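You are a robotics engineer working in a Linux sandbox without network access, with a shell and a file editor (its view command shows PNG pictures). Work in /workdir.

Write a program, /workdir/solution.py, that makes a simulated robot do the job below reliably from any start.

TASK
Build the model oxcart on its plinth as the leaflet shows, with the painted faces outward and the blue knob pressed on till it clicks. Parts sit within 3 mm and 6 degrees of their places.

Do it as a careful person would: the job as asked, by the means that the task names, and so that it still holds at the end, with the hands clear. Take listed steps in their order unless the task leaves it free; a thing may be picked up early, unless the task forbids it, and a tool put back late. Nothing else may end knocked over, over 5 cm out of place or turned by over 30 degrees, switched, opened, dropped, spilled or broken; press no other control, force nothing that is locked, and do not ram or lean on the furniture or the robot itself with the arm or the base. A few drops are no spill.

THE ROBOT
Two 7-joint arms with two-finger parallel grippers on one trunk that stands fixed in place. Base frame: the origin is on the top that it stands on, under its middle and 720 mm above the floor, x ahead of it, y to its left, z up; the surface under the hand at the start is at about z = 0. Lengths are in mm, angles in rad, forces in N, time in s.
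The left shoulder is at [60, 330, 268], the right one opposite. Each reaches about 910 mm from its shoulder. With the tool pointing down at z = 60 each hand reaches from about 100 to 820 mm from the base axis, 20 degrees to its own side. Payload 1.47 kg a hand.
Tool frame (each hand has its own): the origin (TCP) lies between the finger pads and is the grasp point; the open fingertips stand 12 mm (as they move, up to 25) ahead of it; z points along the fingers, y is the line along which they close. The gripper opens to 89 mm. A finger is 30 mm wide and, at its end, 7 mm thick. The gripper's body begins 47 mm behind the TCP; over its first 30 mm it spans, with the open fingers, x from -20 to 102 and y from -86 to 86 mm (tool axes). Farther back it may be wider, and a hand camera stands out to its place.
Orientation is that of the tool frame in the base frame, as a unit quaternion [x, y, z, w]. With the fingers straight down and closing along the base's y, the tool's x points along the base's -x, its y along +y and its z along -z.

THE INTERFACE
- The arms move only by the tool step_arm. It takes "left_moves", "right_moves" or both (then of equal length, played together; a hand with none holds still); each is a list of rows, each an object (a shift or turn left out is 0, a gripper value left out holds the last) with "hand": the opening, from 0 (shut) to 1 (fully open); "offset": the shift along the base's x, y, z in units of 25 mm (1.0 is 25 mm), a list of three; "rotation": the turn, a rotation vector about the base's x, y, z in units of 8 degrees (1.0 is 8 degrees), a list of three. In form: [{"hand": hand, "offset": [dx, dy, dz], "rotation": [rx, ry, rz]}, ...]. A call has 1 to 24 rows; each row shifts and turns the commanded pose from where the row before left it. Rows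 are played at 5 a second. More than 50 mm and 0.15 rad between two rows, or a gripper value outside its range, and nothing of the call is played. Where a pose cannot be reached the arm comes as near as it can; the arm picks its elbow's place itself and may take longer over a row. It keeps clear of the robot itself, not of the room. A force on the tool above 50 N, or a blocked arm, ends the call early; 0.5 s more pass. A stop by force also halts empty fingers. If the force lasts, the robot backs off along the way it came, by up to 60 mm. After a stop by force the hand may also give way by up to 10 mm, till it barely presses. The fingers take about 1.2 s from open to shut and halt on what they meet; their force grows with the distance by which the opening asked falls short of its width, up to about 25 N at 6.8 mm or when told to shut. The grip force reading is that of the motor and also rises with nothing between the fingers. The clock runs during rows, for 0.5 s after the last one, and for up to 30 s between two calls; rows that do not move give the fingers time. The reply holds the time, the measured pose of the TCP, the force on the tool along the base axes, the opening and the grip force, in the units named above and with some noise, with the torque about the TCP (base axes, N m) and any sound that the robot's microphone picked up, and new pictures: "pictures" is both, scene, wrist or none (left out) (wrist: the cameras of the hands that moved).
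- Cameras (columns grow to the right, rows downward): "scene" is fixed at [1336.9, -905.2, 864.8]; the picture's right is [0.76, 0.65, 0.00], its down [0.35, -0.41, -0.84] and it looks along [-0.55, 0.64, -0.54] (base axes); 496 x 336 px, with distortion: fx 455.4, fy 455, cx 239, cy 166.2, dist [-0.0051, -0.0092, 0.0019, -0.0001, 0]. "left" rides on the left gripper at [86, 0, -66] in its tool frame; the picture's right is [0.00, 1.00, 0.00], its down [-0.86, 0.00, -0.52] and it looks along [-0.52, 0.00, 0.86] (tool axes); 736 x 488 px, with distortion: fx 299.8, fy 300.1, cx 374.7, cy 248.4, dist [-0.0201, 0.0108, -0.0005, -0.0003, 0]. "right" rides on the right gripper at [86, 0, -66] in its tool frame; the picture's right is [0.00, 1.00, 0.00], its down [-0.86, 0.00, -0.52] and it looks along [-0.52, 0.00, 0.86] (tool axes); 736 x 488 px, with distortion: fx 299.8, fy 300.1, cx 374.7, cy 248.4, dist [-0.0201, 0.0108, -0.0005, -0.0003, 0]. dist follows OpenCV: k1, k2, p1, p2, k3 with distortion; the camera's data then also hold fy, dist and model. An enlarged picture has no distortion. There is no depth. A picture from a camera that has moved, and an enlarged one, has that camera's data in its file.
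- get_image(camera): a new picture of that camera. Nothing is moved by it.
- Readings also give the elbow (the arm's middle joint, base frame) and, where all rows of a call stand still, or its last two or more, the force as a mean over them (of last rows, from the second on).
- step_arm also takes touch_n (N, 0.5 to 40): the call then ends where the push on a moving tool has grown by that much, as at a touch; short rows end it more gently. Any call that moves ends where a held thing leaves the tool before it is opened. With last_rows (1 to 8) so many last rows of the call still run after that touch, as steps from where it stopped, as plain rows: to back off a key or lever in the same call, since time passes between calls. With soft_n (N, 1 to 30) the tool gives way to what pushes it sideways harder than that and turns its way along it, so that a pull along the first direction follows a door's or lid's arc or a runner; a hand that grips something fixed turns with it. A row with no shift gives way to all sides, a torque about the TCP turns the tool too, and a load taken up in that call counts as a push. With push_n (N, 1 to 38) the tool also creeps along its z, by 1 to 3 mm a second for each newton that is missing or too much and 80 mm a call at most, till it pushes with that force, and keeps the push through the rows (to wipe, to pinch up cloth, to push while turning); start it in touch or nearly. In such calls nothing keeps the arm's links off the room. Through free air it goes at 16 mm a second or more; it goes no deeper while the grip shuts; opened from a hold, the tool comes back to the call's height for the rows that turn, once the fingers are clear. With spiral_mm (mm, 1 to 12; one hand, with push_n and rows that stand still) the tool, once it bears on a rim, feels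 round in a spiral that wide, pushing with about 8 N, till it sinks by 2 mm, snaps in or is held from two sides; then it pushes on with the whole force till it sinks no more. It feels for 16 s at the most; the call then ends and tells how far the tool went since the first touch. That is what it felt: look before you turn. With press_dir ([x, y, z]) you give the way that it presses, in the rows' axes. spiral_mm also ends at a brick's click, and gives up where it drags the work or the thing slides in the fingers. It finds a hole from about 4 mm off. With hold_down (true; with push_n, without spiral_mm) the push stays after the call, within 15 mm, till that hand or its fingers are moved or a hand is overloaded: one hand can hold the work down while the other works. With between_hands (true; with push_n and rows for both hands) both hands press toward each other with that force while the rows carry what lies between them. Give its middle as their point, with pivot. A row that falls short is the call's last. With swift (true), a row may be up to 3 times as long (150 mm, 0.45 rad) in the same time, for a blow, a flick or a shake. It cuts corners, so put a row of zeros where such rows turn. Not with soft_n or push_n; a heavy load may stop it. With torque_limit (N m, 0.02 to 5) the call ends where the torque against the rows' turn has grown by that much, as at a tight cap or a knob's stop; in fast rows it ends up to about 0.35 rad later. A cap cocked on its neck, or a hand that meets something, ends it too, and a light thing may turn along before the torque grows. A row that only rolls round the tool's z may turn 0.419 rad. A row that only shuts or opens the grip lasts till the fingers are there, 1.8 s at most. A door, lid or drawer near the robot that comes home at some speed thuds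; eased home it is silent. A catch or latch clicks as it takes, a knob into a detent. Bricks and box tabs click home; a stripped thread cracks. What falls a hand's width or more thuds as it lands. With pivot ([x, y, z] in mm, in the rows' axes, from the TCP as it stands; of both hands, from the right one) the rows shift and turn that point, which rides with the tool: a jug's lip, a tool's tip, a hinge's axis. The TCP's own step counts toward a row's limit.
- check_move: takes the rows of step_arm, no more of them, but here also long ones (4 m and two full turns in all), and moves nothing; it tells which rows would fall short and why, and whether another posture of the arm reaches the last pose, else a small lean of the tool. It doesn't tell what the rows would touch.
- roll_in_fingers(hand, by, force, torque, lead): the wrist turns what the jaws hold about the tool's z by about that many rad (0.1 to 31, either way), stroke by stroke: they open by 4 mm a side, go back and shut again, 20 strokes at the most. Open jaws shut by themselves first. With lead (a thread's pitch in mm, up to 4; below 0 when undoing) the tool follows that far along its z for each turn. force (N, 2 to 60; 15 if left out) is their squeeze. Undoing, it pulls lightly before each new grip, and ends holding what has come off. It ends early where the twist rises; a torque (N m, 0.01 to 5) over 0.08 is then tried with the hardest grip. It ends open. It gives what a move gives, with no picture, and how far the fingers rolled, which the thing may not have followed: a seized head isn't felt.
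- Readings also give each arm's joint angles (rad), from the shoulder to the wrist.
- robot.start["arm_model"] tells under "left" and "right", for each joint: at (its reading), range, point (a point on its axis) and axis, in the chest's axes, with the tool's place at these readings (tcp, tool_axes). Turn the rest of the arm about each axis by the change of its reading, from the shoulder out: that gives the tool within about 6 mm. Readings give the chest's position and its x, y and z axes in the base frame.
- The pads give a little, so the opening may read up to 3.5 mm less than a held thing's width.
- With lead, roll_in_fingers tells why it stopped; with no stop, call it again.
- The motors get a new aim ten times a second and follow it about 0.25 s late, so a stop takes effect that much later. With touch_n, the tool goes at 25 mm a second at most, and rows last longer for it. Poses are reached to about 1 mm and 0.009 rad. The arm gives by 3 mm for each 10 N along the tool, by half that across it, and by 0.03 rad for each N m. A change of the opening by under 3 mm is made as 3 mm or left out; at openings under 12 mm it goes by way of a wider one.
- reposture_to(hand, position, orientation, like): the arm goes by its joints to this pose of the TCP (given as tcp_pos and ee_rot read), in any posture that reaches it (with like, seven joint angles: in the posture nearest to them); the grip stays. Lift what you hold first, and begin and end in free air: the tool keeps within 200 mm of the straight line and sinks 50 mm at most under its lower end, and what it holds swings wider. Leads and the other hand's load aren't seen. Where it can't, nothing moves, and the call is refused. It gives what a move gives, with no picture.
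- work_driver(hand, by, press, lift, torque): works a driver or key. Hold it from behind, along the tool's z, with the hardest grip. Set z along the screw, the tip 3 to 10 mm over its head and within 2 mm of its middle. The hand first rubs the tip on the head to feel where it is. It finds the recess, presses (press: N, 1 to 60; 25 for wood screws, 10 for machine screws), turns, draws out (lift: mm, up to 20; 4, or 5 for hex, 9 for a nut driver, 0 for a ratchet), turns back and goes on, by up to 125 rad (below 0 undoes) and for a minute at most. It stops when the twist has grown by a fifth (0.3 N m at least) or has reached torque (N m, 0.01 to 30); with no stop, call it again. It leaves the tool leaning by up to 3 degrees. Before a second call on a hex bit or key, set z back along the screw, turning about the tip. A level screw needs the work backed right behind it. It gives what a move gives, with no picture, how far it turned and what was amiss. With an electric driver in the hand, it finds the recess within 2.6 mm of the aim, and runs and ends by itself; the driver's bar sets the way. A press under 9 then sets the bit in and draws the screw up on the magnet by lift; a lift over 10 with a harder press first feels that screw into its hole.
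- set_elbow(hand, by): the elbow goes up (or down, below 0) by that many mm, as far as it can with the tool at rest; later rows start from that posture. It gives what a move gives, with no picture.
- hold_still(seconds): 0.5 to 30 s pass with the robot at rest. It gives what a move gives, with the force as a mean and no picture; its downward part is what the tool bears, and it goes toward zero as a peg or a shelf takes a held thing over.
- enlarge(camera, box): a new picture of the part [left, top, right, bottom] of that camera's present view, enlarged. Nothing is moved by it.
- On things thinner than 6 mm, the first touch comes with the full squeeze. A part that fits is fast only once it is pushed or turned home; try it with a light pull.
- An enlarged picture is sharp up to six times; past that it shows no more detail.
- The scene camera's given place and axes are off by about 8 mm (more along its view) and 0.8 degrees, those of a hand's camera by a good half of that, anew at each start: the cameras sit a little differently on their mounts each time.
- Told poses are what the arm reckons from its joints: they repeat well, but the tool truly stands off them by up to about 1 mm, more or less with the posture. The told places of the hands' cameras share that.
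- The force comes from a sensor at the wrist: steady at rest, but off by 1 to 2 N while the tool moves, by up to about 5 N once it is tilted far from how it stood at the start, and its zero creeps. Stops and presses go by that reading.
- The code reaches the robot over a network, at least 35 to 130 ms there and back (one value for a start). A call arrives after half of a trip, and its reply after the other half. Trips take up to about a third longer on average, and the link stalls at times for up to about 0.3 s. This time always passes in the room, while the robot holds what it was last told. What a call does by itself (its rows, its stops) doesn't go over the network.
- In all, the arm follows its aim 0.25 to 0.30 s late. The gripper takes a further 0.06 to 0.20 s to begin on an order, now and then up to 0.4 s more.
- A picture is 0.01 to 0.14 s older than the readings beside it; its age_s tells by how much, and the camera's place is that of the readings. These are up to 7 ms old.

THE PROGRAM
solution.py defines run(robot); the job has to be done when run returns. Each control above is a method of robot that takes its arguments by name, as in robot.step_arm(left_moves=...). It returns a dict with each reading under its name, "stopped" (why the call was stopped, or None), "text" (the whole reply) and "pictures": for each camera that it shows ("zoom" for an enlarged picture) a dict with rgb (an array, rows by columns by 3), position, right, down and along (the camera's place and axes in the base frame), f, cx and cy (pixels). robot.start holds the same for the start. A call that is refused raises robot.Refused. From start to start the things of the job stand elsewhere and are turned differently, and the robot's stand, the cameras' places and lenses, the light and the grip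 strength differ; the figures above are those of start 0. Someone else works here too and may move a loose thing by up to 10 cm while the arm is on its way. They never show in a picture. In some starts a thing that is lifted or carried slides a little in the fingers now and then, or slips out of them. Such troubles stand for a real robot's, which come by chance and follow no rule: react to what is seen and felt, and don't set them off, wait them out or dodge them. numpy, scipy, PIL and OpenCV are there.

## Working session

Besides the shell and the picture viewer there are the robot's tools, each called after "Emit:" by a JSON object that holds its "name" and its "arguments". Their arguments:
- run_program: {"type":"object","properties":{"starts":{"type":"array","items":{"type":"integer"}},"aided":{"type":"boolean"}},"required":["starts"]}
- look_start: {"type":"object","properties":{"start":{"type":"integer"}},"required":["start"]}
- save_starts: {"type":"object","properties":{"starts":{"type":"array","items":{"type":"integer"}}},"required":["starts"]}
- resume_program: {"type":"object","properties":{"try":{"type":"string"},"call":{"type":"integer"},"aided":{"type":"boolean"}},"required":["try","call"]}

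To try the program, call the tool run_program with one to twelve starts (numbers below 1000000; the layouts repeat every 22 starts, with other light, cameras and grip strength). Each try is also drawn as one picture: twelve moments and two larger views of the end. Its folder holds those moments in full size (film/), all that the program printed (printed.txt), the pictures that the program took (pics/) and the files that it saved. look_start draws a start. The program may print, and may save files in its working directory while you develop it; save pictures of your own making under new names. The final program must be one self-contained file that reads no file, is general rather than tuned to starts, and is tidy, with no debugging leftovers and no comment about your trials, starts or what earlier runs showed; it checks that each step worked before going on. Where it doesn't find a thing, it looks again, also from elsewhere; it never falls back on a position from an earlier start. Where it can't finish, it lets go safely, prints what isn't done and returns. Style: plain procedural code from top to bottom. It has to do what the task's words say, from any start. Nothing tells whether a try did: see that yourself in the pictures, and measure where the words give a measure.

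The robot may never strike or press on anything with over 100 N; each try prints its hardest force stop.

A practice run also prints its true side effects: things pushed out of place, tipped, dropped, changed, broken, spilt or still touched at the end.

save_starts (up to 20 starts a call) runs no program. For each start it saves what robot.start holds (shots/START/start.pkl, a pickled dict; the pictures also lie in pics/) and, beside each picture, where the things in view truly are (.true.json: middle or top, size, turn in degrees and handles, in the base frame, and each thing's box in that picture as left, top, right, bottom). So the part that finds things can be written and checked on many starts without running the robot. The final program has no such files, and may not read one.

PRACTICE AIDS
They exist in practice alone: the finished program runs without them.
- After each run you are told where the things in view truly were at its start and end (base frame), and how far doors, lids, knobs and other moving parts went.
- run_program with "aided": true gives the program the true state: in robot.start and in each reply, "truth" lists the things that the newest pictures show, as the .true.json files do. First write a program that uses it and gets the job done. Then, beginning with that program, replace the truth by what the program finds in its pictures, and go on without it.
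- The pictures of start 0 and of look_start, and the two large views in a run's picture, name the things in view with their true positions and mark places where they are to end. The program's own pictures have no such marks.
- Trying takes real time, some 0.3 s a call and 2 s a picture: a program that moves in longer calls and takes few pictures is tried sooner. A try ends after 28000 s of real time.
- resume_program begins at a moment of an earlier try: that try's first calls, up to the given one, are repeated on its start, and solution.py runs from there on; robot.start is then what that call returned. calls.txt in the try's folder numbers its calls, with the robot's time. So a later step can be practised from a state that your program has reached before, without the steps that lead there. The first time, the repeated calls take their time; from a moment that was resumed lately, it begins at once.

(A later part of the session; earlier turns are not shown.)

```bash
cd /workdir; ls; ls src dev; wc -l src/*.py; cat src/a_geometry.py
```

```text
dev
pics
runs
shots
solution.py
src
start0
dev:
ba.py
build.py
cal4.py
dv.py
e1.py
e2.py
e3.py
e4.py
e5.py
e6.py
fit2.py
fitdim.py
geo.py
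lm.py
mont.py
ortho.py
parts0.py
parts1.py
sol.py
st004.pkl
st005.pkl
st2.pkl
t1.py
t10.py
t11.py
t2.py
t3.py
t4.py
t5.py
t6.py
t7.py
t8.py
t9.py
truth.py
xlib.py

src:
a_geometry.py
b_shapes.py
c_vision.py
d_fit.py
e_find.py
  152 src/a_geometry.py
   81 src/b_shapes.py
  103 src/c_vision.py
  134 src/d_fit.py
  253 src/e_find.py
  723 total
"""Builds the model oxcart on its plinth, in the order of the leaflet.

Lengths are in mm and poses are 4 x 4 matrices in the base frame. Every part is described by a few
convex solids. The same description serves to find the part in the hand cameras' pictures, to
measure how it lies in the fingers, and to keep the hands clear of it.
"""
import functools
import itertools

import cv2
import numpy as np
from scipy.spatial import ConvexHull
from scipy.spatial.transform import Rotation

X, Y, Z = np.eye(3)
HANDS = ("left", "right")
PAINTS = ["unseen", "mark", "red", "blue", "yellow", "green", "wood", "brass", "black", "paper", "dark", "tray", "table", "room"]
STATE = {}


# ---------------------------------------------------------------- poses

def shift(x=0.0, y=0.0, z=0.0):
    pose = np.eye(4)
    pose[:3, 3] = x, y, z
    return pose


def twist(step):
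    """The pose of a shift (first three numbers) and a rotation vector (last three)."""
    pose = shift(*step[:3])
    pose[:3, :3] = cv2.Rodrigues(np.array(step[3:], float))[0]
    return pose


def untwist(pose):
    return np.r_[pose[:3, 3], Rotation.from_matrix(pose[:3, :3]).as_rotvec()]


def turn(axis, degrees):
    return twist(np.r_[0, 0, 0, axis * np.radians(degrees)])


def inverse(pose):
    back = np.eye(4)
    back[:3, :3] = pose[:3, :3].T
    back[:3, 3] = -pose[:3, 3] @ pose[:3, :3]
    return back


def carry(pose, points):
    return points @ pose[:3, :3].T + pose[:3, 3]


def unit(vectors):
    return vectors / np.maximum(np.linalg.norm(vectors, axis=-1, keepdims=True), 1e-9)


def dot(a, b):
    return (a * b).sum(-1)


# ---------------------------------------------------------------- solids

def box(xs, ys, zs, paint, bevel=0.0):
    """A box between the given bounds; a single number stands for minus to plus that number."""
    spans = [span if np.ndim(span) else (-span, span) for span in (xs, ys, zs)]
    return dict(corners=np.array(list(itertools.product(*spans)), float), paint=paint, bevel=bevel)


def lathe(axis, at, profile, paint, sides=20):
    """A round solid about the x, y or z axis (0, 1, 2) with a profile of (height, radius) pairs."""
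    angles = np.arange(sides) * 2 * np.pi / sides
    ring = np.c_[np.cos(angles), np.sin(angles)] * (1 + (np.pi / sides) ** 2 / 3)
    corners = np.concatenate([np.c_[radius * ring, np.full(sides, height)] for height, radius in profile])
    return dict(corners=np.roll(corners, axis + 1, axis=1) + at, paint=paint, bevel=0.0)


def prism(half, outline, paint):
    """A solid that is 2 * half thick along x, with an outline of (y, z) pairs."""
    return dict(corners=np.array([(x, y, z) for y, z in outline for x in (-half, half)], float), paint=paint, bevel=0.0)


def peg(x, y, foot, tip, radius, chamfer):
    shoulder = tip - chamfer * np.sign(tip - foot)
    return lathe(2, (x, y, 0), [(foot, radius), (shoulder, radius), (tip, radius - chamfer)], "wood")


def disc(axis, at, radius, paint="mark", sides=16):
    """A round mark on a face, such as the mouth of a hole."""
    return dict(lathe(axis, at, [(-0.05, radius), (0.05, radius)], paint, sides), flat=True)


def hull_edges(hull, spacing):
    """Points along the edges of one solid, with the edge's direction and the two faces beside it."""
    rows = []
    for face, neighbours in enumerate(hull.neighbors):
        for slot, other in enumerate(neighbours):
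            first, second = hull.equations[[face, other], :3]
            start, end = hull.points[np.delete(hull.simplices[face], slot)]
            length = np.linalg.norm(end - start)
            if other < face or first @ second > 0.9999 or length < 0.3:
                continue
            count = int(np.ceil(length / spacing - 0.2)) or 1
            for share in (np.arange(count) + 0.5) / count:
                rows.append(np.r_[start + share * (end - start), (end - start) / length, first, second])
    return np.array(rows)


def hull_skin(hull, spacing):
    """Points spread evenly over the faces of one solid, with their normals."""
    triangles = hull.points[hull.simplices]
    areas = np.linalg.norm(np.cross(triangles[:, 1] - triangles[:, 0], triangles[:, 2] - triangles[:, 0]), axis=1) / 2
    count = int(areas.sum() / spacing ** 2) + 1
    faces = np.searchsorted(np.cumsum(areas), (np.arange(count) + 0.5) / count * areas.sum())
    shares = np.random.default_rng(0).dirichlet(np.ones(3), count)
    return np.c_[np.einsum("ij,ijk->ik", shares, triangles[faces]), hull.equations[faces, :3]]


def depth_inside(shape, points):
    """How far each point lies outside the shape (a lower bound); below zero inside it."""
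    gaps = points @ shape["planes"][:, :3].T + shape["planes"][:, 3]
    return np.maximum.reduceat(gaps, shape["first_plane"], axis=1).min(1)


def make_shape(solids, spacing=2.5):
    """All that the program needs to know of a rigid thing made of these solids."""
    planes, edges, skin = [], [], np.zeros((0, 7))
    for solid in solids:
        hull = ConvexHull(solid["corners"])
        paint, flat = PAINTS.index(solid["paint"]), solid.get("flat", False)
        rows = hull_edges(hull, spacing)
        edges.append(np.c_[rows, np.tile([solid["bevel"], paint, flat], (len(rows), 1))])
        if flat:
            skin[(skin[:, :3] @ hull.equations[:, :3].T + hull.equations[:, 3]).max(1) < 0.3, 6] = paint
        else:
            planes.append(hull.equations[np.unique(hull.equations.round(3), axis=0, return_index=True)[1]])
            rows = hull_skin(hull, spacing * 1.3)
            skin = np.r_[skin, np.c_[rows, np.full(len(rows), paint)]]
    edges = np.concatenate(edges)
    corners = np.concatenate([solid["corners"] for solid in solids])
    centre = (corners.min(0) + corners.max(0)) / 2
    shape = dict(planes=np.concatenate(planes), first_plane=np.cumsum([0] + [len(p) for p in planes[:-1]]),
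                 solids=solids, corners=corners, centre=centre, radius=np.linalg.norm(corners - centre, axis=1).max())
    buried = [depth_inside(shape, edges[:, :3] + 0.4 * edges[:, a:a + 3] + lean * edges[:, b:b + 3]) < 0
              for a, b, lean in ((6, 9, -0.3), (9, 6, -0.3), (6, 9, 0.4))]
    seam = (buried[0] | buried[1]) & ~buried[2] & (edges[:, 14] == 0) & (dot(edges[:, 6:9], edges[:, 9:12]) < 0.5)
    shape["edges"] = edges[~seam]
    shape["skin"] = np.random.default_rng(0).permutation(skin[depth_inside(shape, skin[:, :3] + 0.3 * skin[:, 3:6]) > 0])
    cloud = np.concatenate([corners, edges[:, :3], shape["skin"][:, :3]])
    shape["cloud"] = cloud[np.unique((cloud / spacing).round(), axis=0, return_index=True)[1]]
    return shape
```

```bash
cd /workdir; cat src/b_shapes.py src/c_vision.py
```

```text
# ---------------------------------------------------------------- the kit

SIGNS = (1, -1)
QUARTERS = list(itertools.product(SIGNS, SIGNS))
YOKE_HALF = [[(8.9, 0), (23.8, 0), (27.9, 7.7), (8.9, 7.6)], [(16.7, 7.6), (27.9, 7.7), (40, 11.8), (40, 24.4), (16.7, 21.6)],
             [(40, 11.8), (52, 7.8), (57.8, 20.5), (40, 24.4)], [(52, 7.8), (56.2, 0), (65.6, 0), (67.7, 25.1), (57.8, 20.5)]]
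SOLIDS = dict(
    plinth=[box(130, 100, (0, 14.5), "dark", 2.2), box((-60.7, -39.3), 25.6, (14.5, 61), "dark", 1.7),
            box((74.4, 89.8), 11.9, (14.5, 66.4), "dark", 1.7)] + [peg(-50, s * 16, 61, 73, 4, 1.6) for s in SIGNS],
    chassis=[box(11, 54, 11, "red"), box((11, 188), 8, (-4.5, 10.6), "red", 1.6), peg(176.1, 0, 10.6, 36.1, 4, 1.6)]
    + [solid for s in SIGNS for solid in (lathe(1, (0, 0, 0), [(s * 54, 8), (s * 97.1, 8), (s * 99.1, 6)], "wood"),
                                          peg(0, s * 30, 11, 20.6, 4, 1.55), disc(2, (0, s * 16, 11), 4.1),
                                          disc(2, (0, s * 87, 7.8), 2.5))],
    wheel=[lathe(1, (0, 0, 0), [(-5.7, 55), (5.7, 55)], "black", 48), disc(1, (0, -5.7, 0), 53.6, "red", 48),
           disc(1, (0, 5.7, 0), 53.6, "unseen", 48), lathe(1, (0, 0, 0), [(-11.5, 14), (-5.7, 14)], "red"),
           lathe(1, (0, 0, 0), [(5.7, 14), (12.5, 14)], "yellow"), disc(1, (0, 12.5, 0), 8.3), disc(1, (0, -11.5, 0), 8.3)],
    pin=[lathe(2, (0, 0, 0), [(0, 2.33), (19.6, 2.33)], "brass", 16),
         lathe(2, (0, 0, 0), [(19.6, 5.45), (21.3, 6.4), (37.5, 6.4), (40.5, 4)], "brass")],
    floor=[box(75.1, 52.1, (0, 10), "mark"), dict(box(75.1, 52.1, (9.95, 10.05), "wood"), flat=True)]
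    + [disc(2, (a * 62, b * 44.5, 10), 3.6) for a, b in QUARTERS] + [disc(2, (0, s * 30, 10), 4) for s in SIGNS],
    side=[box(52, 3.8, (0, 51.3), "red", 1.3)]
    + [solid for s in SIGNS for solid in (box((s * 52, s * 71.7), 5, (0, 57.2), "blue", 1.3),
                                          box((s * 52, s * 58.55), (-10.2, -5), (0, 57), "blue", 1.3),
                                          box((s * 65.5, s * 71.7), (-10.2, -5), (0, 57), "blue", 1.3),
                                          peg(s * 62, 0, 57.2, 69.4, 3.6, 1.4), peg(s * 62, 0, 0, -9.5, 3.5, 1.4))],
    gate=[box(38.7, 3.2, (0, 56.8), "red", 1.75)],
    sack=[lathe(2, (0, 0, 0), [(0, 18.9), (6.4, 24), (43.3, 24), (48.6, 21.1), (60.3, 9.4)], "wood", 24),
          lathe(2, (0, 0, 0), [(60.3, 10), (62.8, 10)], "green"), lathe(2, (0, 0, 0), [(62.8, 9), (74, 14.7)], "wood")],
    bar=[box(8, 53.9, (0, 11.5), "yellow")] + [disc(2, (0, s * 44.5, 11.5), 3.85) for s in SIGNS],
    yoke=[box(7.7, 16.7, (7.6, 21.6), "green"), disc(2, (0, 0, 21.6), 4.3)]
    + [prism(7.7, [(s * y, z) for y, z in piece], "green") for s in SIGNS for piece in YOKE_HALF],
    knob=[lathe(2, (0, 0, 0), [(0, 9.1), (15.1, 9.1), (20.6, 4)], "blue")],
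    body_tray=[box((-86.7, 223.1), (-54, 226), (0, 7.9), "tray", 0.8), box((-86.7, -79.8), (-54, 226), (7.9, 29.5), "tray", 0.8)]
    + [box((s * 45.7 - 4, s * 45.7 + 4), 45.2, (7.9, 16), "wood", 1) for s in SIGNS]
    + [lathe(2, (3.3 + a * 62, 130.75 + b * 25, 0), [(7.9, 9.4), (20, 9.4)], "wood") for a, b in QUARTERS]
    + [box((a * 50 - 6.7, a * 50 + 43.5), (203.8 + b * 3.5, 203.8 + b * 9.6), (7.9, 19.7), "wood", 1) for a, b in QUARTERS],
    wheel_tray=[box((-47.2, 262.9), 140, (0, 7.8), "tray", 1), box((-47.2, -40.2), 140, (7.8, 29.5), "tray", 1),
                box((140, 148.1), 20, (7.8, 21.6), "wood", 1)]
    + [box((76.7, 147.9), (a * 85 + b * 6.5, a * 85 + b * 12.2), (7.8, 23.5), "wood", 1) for a, b in QUARTERS]
    + [lathe(2, (228.1, s * 85, 0), [(7.8, 8.4), (31.8, 8.4)], "wood") for s in SIGNS],
    leaflet=[box((-8, 0), 210, (0, 295), "paper")],
    fingers=[solid for s in SIGNS for solid in (
        box(14.9, (s * 44.5, s * 46.8), (-25.9, 11), "black"), box(15.2, (s * 46.8, s * 52.2), (-28.4, 12.6), "black"),
        box(7.5, (s * 52.2, s * 58.35), (-28.4, -0.3), "black"),
        prism(18, [(s * y, z) for y, z in ((46.5, -33), (50.5, -27), (59.5, -26), (78, -47), (70, -58), (44.5, -49))], "unseen"))])
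HALF_TURN = turn(Z, 180)
HOLDERS = dict(
    wheel_tray=[("chassis", shift(0, 0, 26.8)), ("wheel", shift(112.3, 85, 63)), ("wheel", shift(112.3, -85, 63) @ HALF_TURN)],
    body_tray=[("floor", shift(0.35, 0.7, 16)), ("side", shift(3.3, 105.7, 20.2) @ HALF_TURN), ("side", shift(3.3, 155.8, 20.2)),
               ("gate", shift(-31.6, 203.8, 8)), ("gate", shift(68.4, 203.8, 8))])


@functools.lru_cache(None)
def shape_of(kind):
    return make_shape(SOLIDS[kind], 5.0 if kind in ("plinth", "leaflet", *HOLDERS) else 2.5)


def tip_ahead(width):
    """How far the fingertips stand ahead of the TCP at this opening."""
    return np.sqrt(55 ** 2 - (width / 2 - 9) ** 2) - 30


@functools.lru_cache(None)
def hand_shape(width, with_camera=True):
    """The gripper in the tool frame, at an opening in whole mm."""
    half, tip = width / 2, tip_ahead(width)
    swing = np.arcsin((half - 9) / 55) + 0.5
    knuckle = (35 + 55 * np.sin(swing), -91 + 55 * np.cos(swing))
    solids = [box(23, 53, (-85, -46), "unseen"), box(38, 52, (-150, -85), "unseen"), box((-57, -22), 20, (-120, -77), "unseen"),
              lathe(2, (0, 0, 0), [(-250, 40), (-150, 40)], "unseen", 8)]
    for profile in ([(84, -68), (102, -55), (114, -80), (86, -100)], [(86, -95), (114, -85), (60, -150), (38, -150), (38, -120)]) * with_camera:
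        solids.append(dict(corners=np.array([(x, s * 22.0, z) for x, z in profile for s in SIGNS]), paint="unseen", bevel=0.0))
    for s in SIGNS:
        link = [(half + 2, tip - 45), (half + 14, tip - 39), (half + 32, tip - 57), (half + 26, tip - 68), (14, -80)]
        solids += [box(15.4, (s * half, s * (half + 7.8)), (tip - 45, tip), "unseen"),
                   box(9, (s * (half + 7), s * (half + 14)), (tip - 45, tip - 7), "unseen"),
                   prism(17, [(s * y, z) for y, z in link], "unseen"),
                   prism(9, [(s * y, z) for y, z in ((half + 26, tip - 56), knuckle, (40, -97), (30, -88))], "unseen")]
    return make_shape(solids, 7.0)


# ---------------------------------------------------------------- pictures

def make_view(hand, picture, stances):
    """A picture without distortion, with how both hands stood when it was taken."""
    lens = np.array([[picture["f"], 0, picture["cx"] - 0.5], [0, picture.get("fy", picture["f"]), picture["cy"] - 0.5], [0, 0, 1]])
    rgb = picture["rgb"]
    if "dist" in picture:
        maps = cv2.initUndistortRectifyMap(lens, np.array(picture["dist"]), None, lens, rgb.shape[1::-1], cv2.CV_32FC1)
        rgb = cv2.remap(rgb, *maps, cv2.INTER_LINEAR, borderMode=cv2.BORDER_REPLICATE)
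    camera = shift(*picture["position"])
    camera[:3, :3] = Rotation.from_matrix(np.c_[picture["right"], picture["down"], picture["along"]]).as_matrix()
    return dict(hand=hand, rgb=cv2.GaussianBlur(rgb.astype(np.float32), (0, 0), 0.7), lens=lens, stances=dict(stances),
                on_tool=inverse(stances[hand]["told"]) @ camera)


def tool_pose(stance):
    """Where a tool truly stands: the told pose with the small error that the pictures reveal."""
    return stance["told"] @ twist(stance["step"])


def camera_pose(view):
    return tool_pose(view["stances"][view["hand"]]) @ view["on_tool"] @ twist(STATE["mounts"][view["hand"]]["step"])


def project(view, to_camera, points):
    """Pixels of points, given the pose of their frame in the camera's frame."""
    rays = points @ (view["lens"] @ to_camera[:3, :3]).T + view["lens"] @ to_camera[:3, 3]
    return rays[..., :2] / np.maximum(rays[..., 2:], 1.0)


def in_picture(view, pixels, margin=3):
    rows, columns = view["rgb"].shape[:2]
    return (pixels > margin).all(-1) & (pixels[..., 0] < columns - margin) & (pixels[..., 1] < rows - margin)


def sample(image, pixels):
    pixels = pixels.astype(np.float32)
    return cv2.remap(image, pixels, None, cv2.INTER_LINEAR, borderMode=cv2.BORDER_REPLICATE)


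def hidden(points, eye, blockers):
    """Which points cannot be seen from the eye for these (shape, pose) pairs."""
    covered = np.zeros(len(points), bool)
    lengths = np.linalg.norm(eye - points, axis=1)
    rays = (eye - points) / lengths[:, None]
    for shape, pose in blockers:
        to_centre = carry(pose, shape["centre"]) - points
        nearest = np.clip(dot(to_centre, rays), 0, lengths)[:, None] * rays
        near = np.flatnonzero(~covered & (np.linalg.norm(to_centre - nearest, axis=1) < shape["radius"]))
        if len(near):
            normals = pose[:3, :3] @ shape["planes"][:, :3].T
            gaps = (points[near] - pose[:3, 3]) @ normals + shape["planes"][:, 3] + 0.15
            rates = rays[near] @ normals
            crossings = -gaps / np.where(np.abs(rates) < 1e-9, 1e-9, rates)
            enter = np.maximum.reduceat(np.where(rates < -1e-9, crossings, 0.3), shape["first_plane"], axis=1)
            leave = np.minimum.reduceat(np.where(rates >= -1e-9, crossings, 1e9), shape["first_plane"], axis=1)
            covered[near] = (np.maximum(enter, 0.3) < np.minimum(leave, lengths[near, None])).any(1)
    return covered


def outline(shape, pose, view, blockers):
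    """The points of a shape's edges that a view shows, and for each the direction across the edge."""
    to_camera = inverse(camera_pose(view)) @ pose
    eye = inverse(to_camera)[:3, 3]
    edges = shape["edges"]
    sight = unit(eye - edges[:, :3])
    first, second = dot(sight, edges[:, 6:9]), dot(sight, edges[:, 9:12])
    rim = (first > 0) != (second > 0)
    crease = (np.minimum(first, second) > 0.15) & (dot(edges[:, 6:9], edges[:, 9:12]) < 0.75) & (edges[:, 14] == 0)
    keep = (rim | crease) & (edges[:, 13] > 0)
    edges, rim, sight = edges[keep], rim[keep], sight[keep]
    middle = unit(edges[:, 6:9] + edges[:, 9:12])
    across = unit(np.cross(edges[:, 3:6], sight))
    across *= np.where(dot(across, middle) < 0, -1, 1)[:, None]
    rounding = np.where(rim[:, None], across, middle) - middle / np.maximum(dot(middle, edges[:, 6:9]), 0.3)[:, None]
    points = edges[:, :3] + edges[:, 12:13] * rounding
    keep = np.flatnonzero(in_picture(view, project(view, to_camera, points)))
    keep = keep[~hidden(carry(pose, edges[keep, :3]), carry(pose, eye), [(shape, pose)] + blockers)]
    return dict(points=points[keep], across=across[keep], along=edges[keep, 3:6], rim=rim[keep],
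                paint=edges[keep, 13].astype(int), pixel=np.linalg.norm(eye - points[keep], axis=1) / view["lens"][0, 0])


def find_edges(view, to_camera, line, reach):
    """For each outline point: how far off (mm) the likeliest edge of the picture lies, and how clear it is."""
    half = int(np.clip(2 * reach / np.median(line["pixel"]), 4, 60))
    steps = np.arange(-half - 6, half + 7) / 2
    probes = line["points"][:, None] + (line["pixel"][:, None] * steps)[..., None] * line["across"][:, None]
    aside = (1.2 * line["pixel"][:, None] * line["along"])[:, None]
    colours = sum(sample(view["rgb"], project(view, to_camera, probes + k * aside)) for k in (-1, 0, 1)) / 3
    chances = paint_chances()[line["paint"][:, None], colour_bins(view["hand"], colours)]
    inside, outside = (chances[:, :-12] + chances[:, 3:-9]) / 2, (chances[:, 12:] + chances[:, 9:-3]) / 2
    fitting = np.where(line["rim"][:, None], np.maximum(inside - outside, 0.3 * inside), 0.5 * np.minimum(inside, outside))
    fitting = np.where(line["paint"][:, None] > 1, 0.1 + 0.9 * fitting, 0.4)
    slope = np.linalg.norm(colours[:, 6:-4] - colours[:, 4:-6], axis=2) / (colours[:, 5:-5].mean(2) + 40)
    before, here, after = slope[:, :-2], slope[:, 1:-1], slope[:, 2:]
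    steps = steps[6:-6]
    worth = ((here > before) & (here >= after)) * np.minimum(here, 0.15) * fitting * np.exp(-5 * (steps / half) ** 2)
    best = np.arange(len(worth)), worth.argmax(1)
    finer = (before - after)[best] / np.minimum((before + after - 2 * here)[best], -1e-6) / 4
    clarity = np.clip((here[best] - 0.025) / 0.08, 0, 1) * (worth[best] > 0)
    return (steps[best[1]] + np.clip(finer, -0.5, 0.5)) * line["pixel"], clarity, fitting[best]
```

```bash
cd /workdir; cat src/d_fit.py src/e_find.py
```

```text
# ---------------------------------------------------------------- fitting things to pictures

def slack(shifts, degrees):
    """How far a pose may plausibly be off: mm along and degrees about the three axes."""
    return np.r_[np.broadcast_to(shifts, 3), np.radians(np.broadcast_to(degrees, 3))]


FREE, RESTING = slack(20, 20), slack((20, 20, 0.5), (0.4, 0.4, 20))
STANCE_SLACK, MOUNT_SLACK = slack(0.45, 0.08), slack((4, 4, 8), 0.5)
SPIN_AXIS = dict(wheel=Y, pin=Z, sack=Z, knob=Z)


def seat(thing, parent, pose, play):
    """Ties a thing to its parent: None for the table, a hand's name, or another thing."""
    thing.update(parent=parent, seat=pose, step=np.zeros(6), slack=play)
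    return thing


def step_frame(thing, stances=None):
    """The frame in which a thing's step from its seat counts: its parent's axes at its own origin."""
    parent = thing["parent"]
    if parent is None:
        frame = np.eye(4)
    elif isinstance(parent, str):
        frame = tool_pose((stances or STATE["stances"])[parent])
    else:
        frame = pose_of(parent, stances)
    return frame @ shift(*thing["seat"][:3, 3])


def pose_of(thing, stances=None):
    return step_frame(thing, stances) @ twist(thing["step"]) @ shift(*-thing["seat"][:3, 3]) @ thing["seat"]


def set_pose(thing, pose):
    """Puts a thing at a pose, keeping its seat."""
    thing["step"] = untwist(inverse(step_frame(thing)) @ pose @ inverse(thing["seat"]) @ shift(*thing["seat"][:3, 3]))
    return thing


def centre_of(thing):
    return carry(pose_of(thing), shape_of(thing["kind"])["centre"])


def blockers_in(view, but=None):
    """The shapes and poses of all that may hide something in this view."""
    stances = view["stances"]
    return ([(hand_shape(round(stance["width"]), hand != view["hand"]), tool_pose(stance)) for hand, stance in stances.items()]
            + [(shape_of(thing["kind"]), pose_of(thing, stances)) for thing in STATE["things"] if thing is not but])


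def seen_outline(thing, view):
    """The outline of a thing in a view, or None where it is too far off or too little of it shows."""
    pose, shape = pose_of(thing, view["stances"]), shape_of(thing["kind"])
    centre = carry(inverse(camera_pose(view)) @ pose, shape["centre"])
    if np.linalg.norm(centre) > 560 + shape["radius"] or np.linalg.norm(centre[:2]) > 1.5 * centre[2] + 1.8 * shape["radius"]:
        return None
    line = outline(shape, pose, view, [] if thing["kind"] == "fingers" else blockers_in(view, thing))
    return line if len(line["points"]) > 4 else None


def movers_of(thing, view):
    """Every unknown that moves a thing in a view: (unknown, frame of its step, sign)."""
    stances = view["stances"]
    own = stances[view["hand"]]
    movers = [(STATE["mounts"][view["hand"]], camera_pose(view), -1), (own, tool_pose(own), -1)]
    while isinstance(thing, dict):
        movers.append((thing, shift(*pose_of(thing, stances)[:3, 3] - step_frame(thing, stances)[:3, 3]) @ step_frame(thing, stances), 1))
        thing = thing["parent"]
    return movers + ([(stances[thing], tool_pose(stances[thing]), 1)] if thing else [])


def adjust(views, things, unknowns, reaches, more=()):
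    """Moves the unknowns (things, stances, camera mounts) till the things' outlines lie on the pictures' edges.

    Each reach is how far (mm) one round looks for edges; more holds further (view, thing) pairs.
    Returns each unknown's remaining uncertainty.
    """
    columns = {id(unknown): slice(6 * i, 6 * i + 6) for i, unknown in enumerate(unknowns)}
    stiffness = np.concatenate([unknown["slack"] for unknown in unknowns]) ** -2
    for reach in reaches:
        matrix, pull = np.diag(stiffness), -stiffness * np.concatenate([unknown["step"] for unknown in unknowns])
        for view, thing in [*itertools.product(views, things), *more]:
            line = seen_outline(thing, view)
            if line is None:
                continue
            pose = pose_of(thing, view["stances"])
            gaps, clarity, fitting = find_edges(view, inverse(camera_pose(view)) @ pose, line, reach)
            weights = clarity * fitting / ((1.5 * line["pixel"]) ** 2 + 0.25 ** 2)
            weights /= (1 + (gaps / np.maximum(reach / 4, 0.6 * line["pixel"])) ** 2) ** 1.5
            points, across = carry(pose, line["points"]), line["across"] @ pose[:3, :3].T
            slopes = []
            for unknown, frame, sign in movers_of(thing, view):
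                if id(unknown) in columns:
                    rates = np.c_[across @ frame[:3, :3], np.cross(points - frame[:3, 3], across) @ frame[:3, :3]]
                    slopes.append((columns[id(unknown)], sign * rates))
            for rows, first in slopes:
                pull[rows] += first.T @ (weights * gaps)
                for others, second in slopes:
                    matrix[rows, others] += first.T @ (weights[:, None] * second)
        for unknown in unknowns:
            if unknown.get("kind") in SPIN_AXIS:
                spin = np.r_[0, 0, 0, (twist(unknown["step"]) @ unknown["seat"])[:3, :3] @ SPIN_AXIS[unknown["kind"]]]
                matrix[columns[id(unknown)], columns[id(unknown)]] += 1e8 * np.outer(spin, spin)
        change = np.linalg.solve(matrix, pull)
        for unknown in unknowns:
            step, further = unknown["step"], change[columns[id(unknown)]]
            unknown["step"] = np.r_[step[:3] + further[:3], untwist(twist(further) @ twist(step))[3:]]
    return np.sqrt(np.diag(np.linalg.inv(matrix))).reshape(-1, 6)


def stances_in(views):
    return list({id(stance): stance for view in views for stance in view["stances"].values()}.values())


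def calibrate_on_fingers(views):
    """Finds how a camera sits on its hand from where the open fingers stand in all of its pictures."""
    view = dict(views[0], rgb=np.sort([np.minimum(view["rgb"], 120) for view in views], axis=0)[-3:].mean(0))
    fingers, mount = seat(dict(kind="fingers"), view["hand"], np.eye(4), FREE), STATE["mounts"][view["hand"]]
    line = seen_outline(fingers, view)
    points, across = line["points"][line["rim"]], line["across"][line["rim"]]
    light = np.log(view["rgb"].max(2) + 10)

    def contrast(offset):
        to_camera = inverse(view["on_tool"] @ shift(*offset))
        inner, outer = (sample(light, project(view, to_camera, points[None] + k * across)) for k in (-1.5, 1.5))
        return np.minimum(outer - inner, 0.6).mean()

    offsets = list(itertools.product(np.arange(-15, 16, 1.5), np.arange(-15, 16, 1.5), np.arange(-27, 28, 3.0)))
    mount["step"] = np.r_[max(offsets, key=contrast), 0, 0, 0]
    adjust([view], [fingers], [mount], (2.5, 2, 1.5, 1, 1))
    return view, fingers


# ---------------------------------------------------------------- colours

TABLE_COLOUR = np.array([139.0, 87.0, 48.0])
# Paint, how common it is, then the mean and the spread of log(red / green), log(blue / green) and log brightness.
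SHADES = [("table", 0.6, 0.51, -0.62, 4.0, 0.07, 0.1, 0.3), ("table", 4, 0.43, -0.53, 4.53, 0.04, 0.07, 0.15),
          ("tray", 0.5, 0.26, -0.28, 4.1, 0.06, 0.06, 0.3), ("tray", 1.2, 0.21, -0.27, 4.72, 0.03, 0.04, 0.17),
          ("dark", 0.2, 0.6, -0.45, 3.6, 0.07, 0.11, 0.3), ("dark", 0.5, 0.45, -0.26, 4.18, 0.06, 0.05, 0.17),
          ("dark", 0.3, 0.31, -0.18, 4.53, 0.06, 0.04, 0.2), ("room", 0.7, 0.66, -0.14, 4.27, 0.07, 0.05, 0.2),
          ("red", 0.7, 1.17, -0.44, 3.73, 0.22, 0.12, 0.3), ("red", 0.5, 0.88, -0.27, 4.39, 0.22, 0.1, 0.25),
          ("blue", 0.3, 0.05, 0.2, 3.6, 0.15, 0.15, 0.46), ("blue", 0.7, -0.26, 0.4, 3.95, 0.14, 0.12, 0.35),
          ("yellow", 0.3, 0.38, -1.27, 4.3, 0.06, 0.28, 0.26), ("yellow", 0.7, 0.32, -1.1, 4.85, 0.05, 0.22, 0.17),
          ("green", 0.4, -0.3, -0.57, 3.9, 0.18, 0.1, 0.25), ("green", 0.6, -0.48, -0.52, 4.48, 0.14, 0.08, 0.2),
          ("wood", 0.5, 0.33, -0.5, 4.45, 0.06, 0.05, 0.24), ("wood", 1, 0.27, -0.46, 4.97, 0.04, 0.05, 0.17),
          ("brass", 0.25, 0.62, -1.2, 3.68, 0.08, 0.2, 0.2), ("brass", 0.25, 0.46, -0.84, 4.14, 0.08, 0.16, 0.27),
          ("black", 0.7, 0.18, -0.1, 3.55, 0.1, 0.09, 0.33), ("paper", 1, 0.1, -0.12, 5.25, 0.04, 0.04, 0.2)]
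TINT_LOW, TINT_STEP, TINT_BINS = np.array([-1.0, -1.9, 2.4]), np.array([0.025, 0.025, 0.2]), (112, 112, 16)


@functools.lru_cache(None)
def paint_chances():
    """For each paint and each bin of colours, the chance that such a pixel shows that paint."""
    tints = TINT_LOW + TINT_STEP * (np.indices(TINT_BINS).reshape(3, -1).T + 0.5)
    chances = np.zeros((len(PAINTS), len(tints)), np.float32)
    for paint, weight, *numbers in SHADES:
        mean, spread = np.reshape(numbers, (2, 3))
        chances[PAINTS.index(paint)] += weight / spread.prod() * (1 + (((tints - mean) / spread) ** 2).sum(1) / 12) ** -7.5
    chances /= chances.sum(0) + 0.1
    for paint, lookalike in (("red", "room"), ("brass", "yellow"), ("black", "blue")):
        chances[PAINTS.index(paint)] += 0.33 * chances[PAINTS.index(lookalike)]
    return chances


def tint_of(rgb):
    logs = np.log(rgb + 8)
    return np.stack([logs[..., 0] - logs[..., 1], logs[..., 2] - logs[..., 1], logs.mean(-1)], axis=-1)


def balance_colours(views):
    """Sets a camera's colour gains so that the table top has its usual colour."""
    spots = np.mgrid[250:700:8, -500:500:8, 0:1].reshape(3, -1).T
    pixels = [project(view, inverse(camera_pose(view)), spots) for view in views]
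    colours = np.concatenate([sample(view["rgb"], at[None])[0][in_picture(view, at)] for view, at in zip(views, pixels)])
    gain = np.ones(3)
    for width in (0.25, 0.15, 0.15):
        like = (np.abs(tint_of(colours * gain) - tint_of(TABLE_COLOUR)) < (width, width, 0.7)).all(1)
        gain = TABLE_COLOUR / np.median(colours[like], axis=0)
    STATE["gains"][views[0]["hand"]] = gain.astype(np.float32)


def colour_bins(hand, rgb):
    cells = ((tint_of(rgb * STATE["gains"][hand]) - TINT_LOW) / TINT_STEP).astype(np.int32)
    return np.ravel_multi_index(np.moveaxis(cells, -1, 0), TINT_BINS, mode="clip").astype(np.int32)


def tint_bins(view):
    if "bins" not in view:
        view["bins"] = colour_bins(view["hand"], view["rgb"])
    return view["bins"]


# ---------------------------------------------------------------- finding things

TABLE_AREA = np.array([(215, -560), (735, 560)])


def known_scene(view, but=None):
    """The view with, for every third pixel, the depth of the nearest known thing and whether that thing explains its colour."""
    rows, columns = (np.array(view["rgb"].shape[:2]) + 2) // 3
    rays = np.stack([*np.meshgrid(np.arange(columns) * 3 + 1, np.arange(rows) * 3 + 1), np.ones((rows, columns))], -1)
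    rays = (rays @ np.linalg.inv(view["lens"]).T).astype(np.float32)
    depth, claimed = np.full((rows, columns), 1e4, np.float32), np.zeros((rows, columns), np.uint8)
    to_camera = inverse(camera_pose(view))
    for shape, pose in blockers_in(view, but):
        pose = to_camera @ pose
        solids = [solid for solid in shape["solids"] if not solid.get("flat")]
        for solid, planes in zip(solids, np.split(shape["planes"], shape["first_plane"][1:])):
            pixels = project(view, pose, solid["corners"]) / 3
            (left, top), (right, bottom) = np.clip([pixels.min(0), pixels.max(0) + 1], 0, (columns, rows)).astype(int)
            if left == right or top == bottom or carry(pose, solid["corners"])[:, 2].max() < 5:
                continue
            normals = pose[:3, :3] @ planes[:, :3].T
            rates = rays[top:bottom, left:right] @ normals.astype(np.float32) + np.float32(1e-12)
            crossings = (pose[:3, 3] @ normals - planes[:, 3]).astype(np.float32) / rates
            enter, leave = np.where(rates < 0, crossings, 0).max(2), np.where(rates > 0, crossings, 1e4).min(2)
            nearer = (enter < leave) & (enter < depth[top:bottom, left:right])
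            depth[top:bottom, left:right][nearer] = enter[nearer]
            claimed[top:bottom, left:right][nearer] = solid["paint"] not in ("tray", "dark")
    return dict(view, bins=tint_bins(view), to_camera=to_camera, depth=depth, claimed=cv2.dilate(claimed, np.ones((3, 3))))


def paint_evidence(scene, points, paints):
    """From -1 to 1: whether the picture shows these paints at these points; 0 where it cannot tell."""
    pixels = project(scene, scene["to_camera"], points)
    distance = points @ scene["to_camera"][2, :3] + scene["to_camera"][2, 3]
    shown = in_picture(scene, pixels, 1) & (distance > 20) & (distance < 620)
    columns, rows = np.moveaxis(np.where(shown[..., None], pixels + 0.5, 0).astype(np.int32), -1, 0)
    shown &= scene["depth"][rows // 3, columns // 3] > distance - 4
    evidence = np.minimum(3 * paint_chances()[paints, scene["bins"][rows, columns]] - 1, 1)
    return np.where(scene["claimed"][rows // 3, columns // 3] & (evidence > 0), 0.25, 1) * evidence * shown, shown


def merit(shape, poses, scenes, count):
    """How well each of these poses of a shape explains the colours in the pictures."""
    skin = shape["skin"][shape["skin"][:, 6] > 1][:count]
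    turns = poses[:, :3, :3].transpose(0, 2, 1)
    points, normals = skin[:, :3] @ turns + poses[:, None, :3, 3], skin[:, 3:6] @ turns
    total = np.zeros(len(poses))
    for scene in scenes:
        facing = np.maximum(dot(unit(inverse(scene["to_camera"])[:3, 3] - points), normals), 0)
        total += (facing * paint_evidence(scene, points, skin[:, 6].astype(int))[0]).mean(1)
    return 4 * total / len(scenes)


def moved_poses(pose, frame, steps):
    """A pose moved by each of the steps, which count in the given frame."""
    moves = np.tile(np.eye(4), (len(steps), 1, 1))
    moves[:, :3, :3], moves[:, :3, 3] = Rotation.from_rotvec(steps[:, 3:]).as_matrix(), steps[:, :3]
    return frame @ moves @ inverse(frame) @ pose


def best_pose_near(shape, pose, frame, spread, scenes, rounds=8):
    """Searches about a pose, in ever narrower random steps, for the one that best explains the colours."""
    mean, width = np.zeros(6), spread
    for _ in range(rounds):
        steps = mean + width * STATE["dice"].normal(size=(120, 6))
        merits = merit(shape, moved_poses(pose, frame, steps), scenes, 150 + int(shape["radius"])) - 0.002 * ((steps / spread) ** 2).sum(1)
        best = np.argsort(-merits)[:14]
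        mean, width = steps[best].mean(0), 0.35 * width + 0.75 * steps[best].std(0)
    return merits[best].mean(), moved_poses(pose, frame, mean[None])[0]


def agreement(thing, views):
    """The shares of a thing's outline and of its paint that the views bear out, and how many of its points they show."""
    edges, paints = [], []
    for view in views:
        line = seen_outline(thing, view)
        if line is None:
            continue
        pose, camera = pose_of(thing, view["stances"]), camera_pose(view)
        gaps, clarity, _ = find_edges(view, inverse(camera) @ pose, line, 2.0)
        edges += list((np.minimum(2 * clarity, 1) * (np.abs(gaps) < 0.5 + line["pixel"]))[line["rim"]])
        skin = shape_of(thing["kind"])["skin"][:400]
        points = carry(pose, skin[:, :3])
        pixels = project(view, inverse(camera), points)
        facing = dot(unit(camera[:3, 3] - points), skin[:, 3:6] @ pose[:3, :3].T) > 0.3
        keep = np.flatnonzero(facing & (skin[:, 6] > 1) & in_picture(view, pixels))
        keep = keep[~hidden(points[keep], camera[:3, 3], blockers_in(view, thing) + [(shape_of(thing["kind"]), pose)])]
        columns, rows = (pixels[keep] + 0.5).astype(int).T
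        paints += list(paint_chances()[skin[keep, 6].astype(int), tint_bins(view)[rows, columns]])
    return sum(edges) / (len(edges) + 3), sum(paints) / (len(paints) + 3), len(edges)


def ground_level(spot):
    """The height of the table, tray, plinth or cart floor under a spot."""
    level = 0.0
    for thing in STATE["things"]:
        if thing["kind"] in ("plinth", "body_tray", "wheel_tray", "floor"):
            corners, pose = SOLIDS[thing["kind"]][0]["corners"], pose_of(thing)
            inside = carry(inverse(pose), np.r_[spot[:2], pose[2, 3]])[:2]
            if (inside > corners.min(0)[:2]).all() and (inside < corners.max(0)[:2]).all():
                level = max(level, carry(pose, corners)[:, 2].mean() + np.ptp(corners[:, 2]) / 2)
    return level


def rests_of(kind):
    """The ways in which a thing can rest on level ground, as poses with its centre over the origin."""
    upright, on_end, on_flank, upended = np.eye(4), turn(X, 90), turn(Y, 90), turn(X, 180)
    turns = dict(leaflet=[turn(Y, -30.7)], wheel=[on_end, turn(X, -90), upright], pin=[upright, on_end],
                 sack=[upright, on_end], knob=[upright, on_end], floor=[upright], chassis=[upright, upended],
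                 side=[on_end, turn(X, -90)], gate=[on_end, upright], bar=[upright, on_flank], yoke=[upright, on_flank, upended])
    rests = []
    for rest in turns.get(kind, [upright]):
        corners = carry(rest, shape_of(kind)["corners"])
        rests.append(shift(*-(corners.min(0) + corners.max(0))[:2] / 2, -corners[:, 2].min()) @ rest)
    return rests


def likely_spots(shape, scenes, area, heights, count):
    """The places in an area where most of a shape's chief paint shows that nothing known accounts for."""
    paints = shape["skin"][:, 6].astype(int)
    size = np.sqrt(sum(ConvexHull(solid["corners"]).area for solid in shape["solids"] if not solid.get("flat"))) / 8
    cell = max(4.0, size / 4)
    grid = np.stack(np.meshgrid(*(np.arange(low, high, cell) for low, high in np.transpose(area)), heights, indexing="ij"), -1)
    votes, seen = np.zeros(grid.shape[:3]), np.zeros(grid.shape[:3])
    for scene in scenes:
        evidence, shown = paint_evidence(scene, grid, np.bincount(paints[paints > 1]).argmax())
        votes, seen = votes + np.maximum(evidence, 0), seen + shown
    votes = cv2.GaussianBlur(votes / (seen + 1.5), (0, 0), size / cell / 1.5).reshape(-1)
    grid, spots = grid.reshape(-1, 3), []
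    while len(spots) < count and votes.max() > 0.01:
        spots.append(grid[votes.argmax()])
        votes[np.linalg.norm(grid - spots[-1], axis=1) < 2.5 * size] = 0
    return spots


def rough_guesses(kind, scenes, area, rests, anyhow):
    """Poses of a thing that roughly explain the colours in an area, best first: (merit, pose, its ground pose, scenes)."""
    shape, dice = shape_of(kind), STATE["dice"]
    heights = np.arange(8, 180, 12) if anyhow else np.unique([carry(rest, shape["centre"])[2].round() + 4 for rest in rests])
    guesses = []
    for spot in likely_spots(shape, scenes, area, heights, 2 if shape["radius"] > 150 else 6):
        near = [scene for scene in scenes if in_picture(scene, project(scene, scene["to_camera"], spot), -shape["radius"] / 2)]
        starts = [(shift(*spot[:2], ground_level(spot)) @ rest, (1, 1, 0, 0, 0, 1), 250) for rest in rests]
        starts += [(shift(*spot - shape["centre"]), np.ones(6), 1000)] * anyhow
        for (pose, free, count), quarter in itertools.product(starts * bool(near), range(4)):
            steps = np.c_[dice.normal(0, 0.2 * shape["radius"] + 1, (count, 3)), dice.uniform(-np.pi, np.pi, (count, 2)),
                          (dice.random(count) + quarter - 2) * np.pi / 2] * free
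            poses = moved_poses(pose, shift(*carry(pose, shape["centre"])), steps)
            merits = merit(shape, poses, near, 60 + int(shape["radius"])) * len(near) / (len(near) + 1)
            guesses.append((merits.max(), poses[merits.argmax()], not all(free), near))
    return sorted(guesses, key=lambda guess: -guess[0])


def search(kind, views, area=TABLE_AREA, rests=None, anyhow=False):
    """Looks for a thing of this kind that is not yet known: at rest on the ground or, with anyhow, lying in any way."""
    shape = shape_of(kind)
    large = shape["radius"] > 150
    guesses = []
    scenes = [known_scene(view) for view in views]
    for _, pose, grounded, near in rough_guesses(kind, scenes, area, rests or rests_of(kind), anyhow)[:8]:
        tilt = 12 if not grounded else 0.3 if large else 4
        rise = 6 if not grounded else tilt / 3
        spread = slack((2 + shape["radius"] / 8,) * 2 + (rise,), (tilt, tilt, 10))
        frame = shift(*carry(pose, shape["centre"]))
        worth, better = best_pose_near(shape, pose, frame, spread, near)
        thing = seat(dict(kind=kind), None, pose, slack((50, 50, rise), (tilt, tilt, 50)) if grounded else FREE)
        guesses.append((worth * len(near) / (len(near) + 1), set_pose(thing, better)))
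    found = []
    for worth, thing in sorted(guesses, key=lambda guess: -guess[0])[:4]:
        adjust(views, [thing], [thing], (12, 9, 6, 4, 3, 2) if large else (5, 3, 2, 2) if shape["radius"] > 30 else (3, 2, 2))
        edges, paint, count = agreement(thing, views)
        odd = 0.005 * ((thing["step"] / thing["slack"]) ** 2).sum() + 0.08 * (pose_of(thing)[2, 2] < 0.8)
        found.append((edges * paint * count / (count + 30) - odd, thing, (worth, edges, paint, count)))
    return sorted(found, key=lambda f: -f[0])


def add_thing(kind, pose, play):
    STATE["things"].append(seat(dict(kind=kind), None, pose, play))
    return STATE["things"][-1]


def add_tray(tray, first_part, views):
    """Adds the tray that the first of its parts lies in, and the parts that stand in its other holders."""
    scenes = [known_scene(view) for view in views]
    poses = np.array([pose_of(first_part) @ way @ inverse(HOLDERS[tray][0][1]) for way in (np.eye(4), HALF_TURN)])
    pose = poses[merit(shape_of(tray), poses, scenes, 600).argmax()]
    pose = shift(*pose[:2, 3]) @ turn(Z, np.degrees(np.arctan2(pose[1, 0], pose[0, 0])))
    holder = add_thing(tray, pose, RESTING)
    adjust(views, [holder], [holder], (15, 10, 7, 4))
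    for kind, place in HOLDERS[tray][1:]:
        seat(add_thing(kind, pose, FREE), holder, place, slack((1.5, 1, 0.7), (2, 1, 1)))
```

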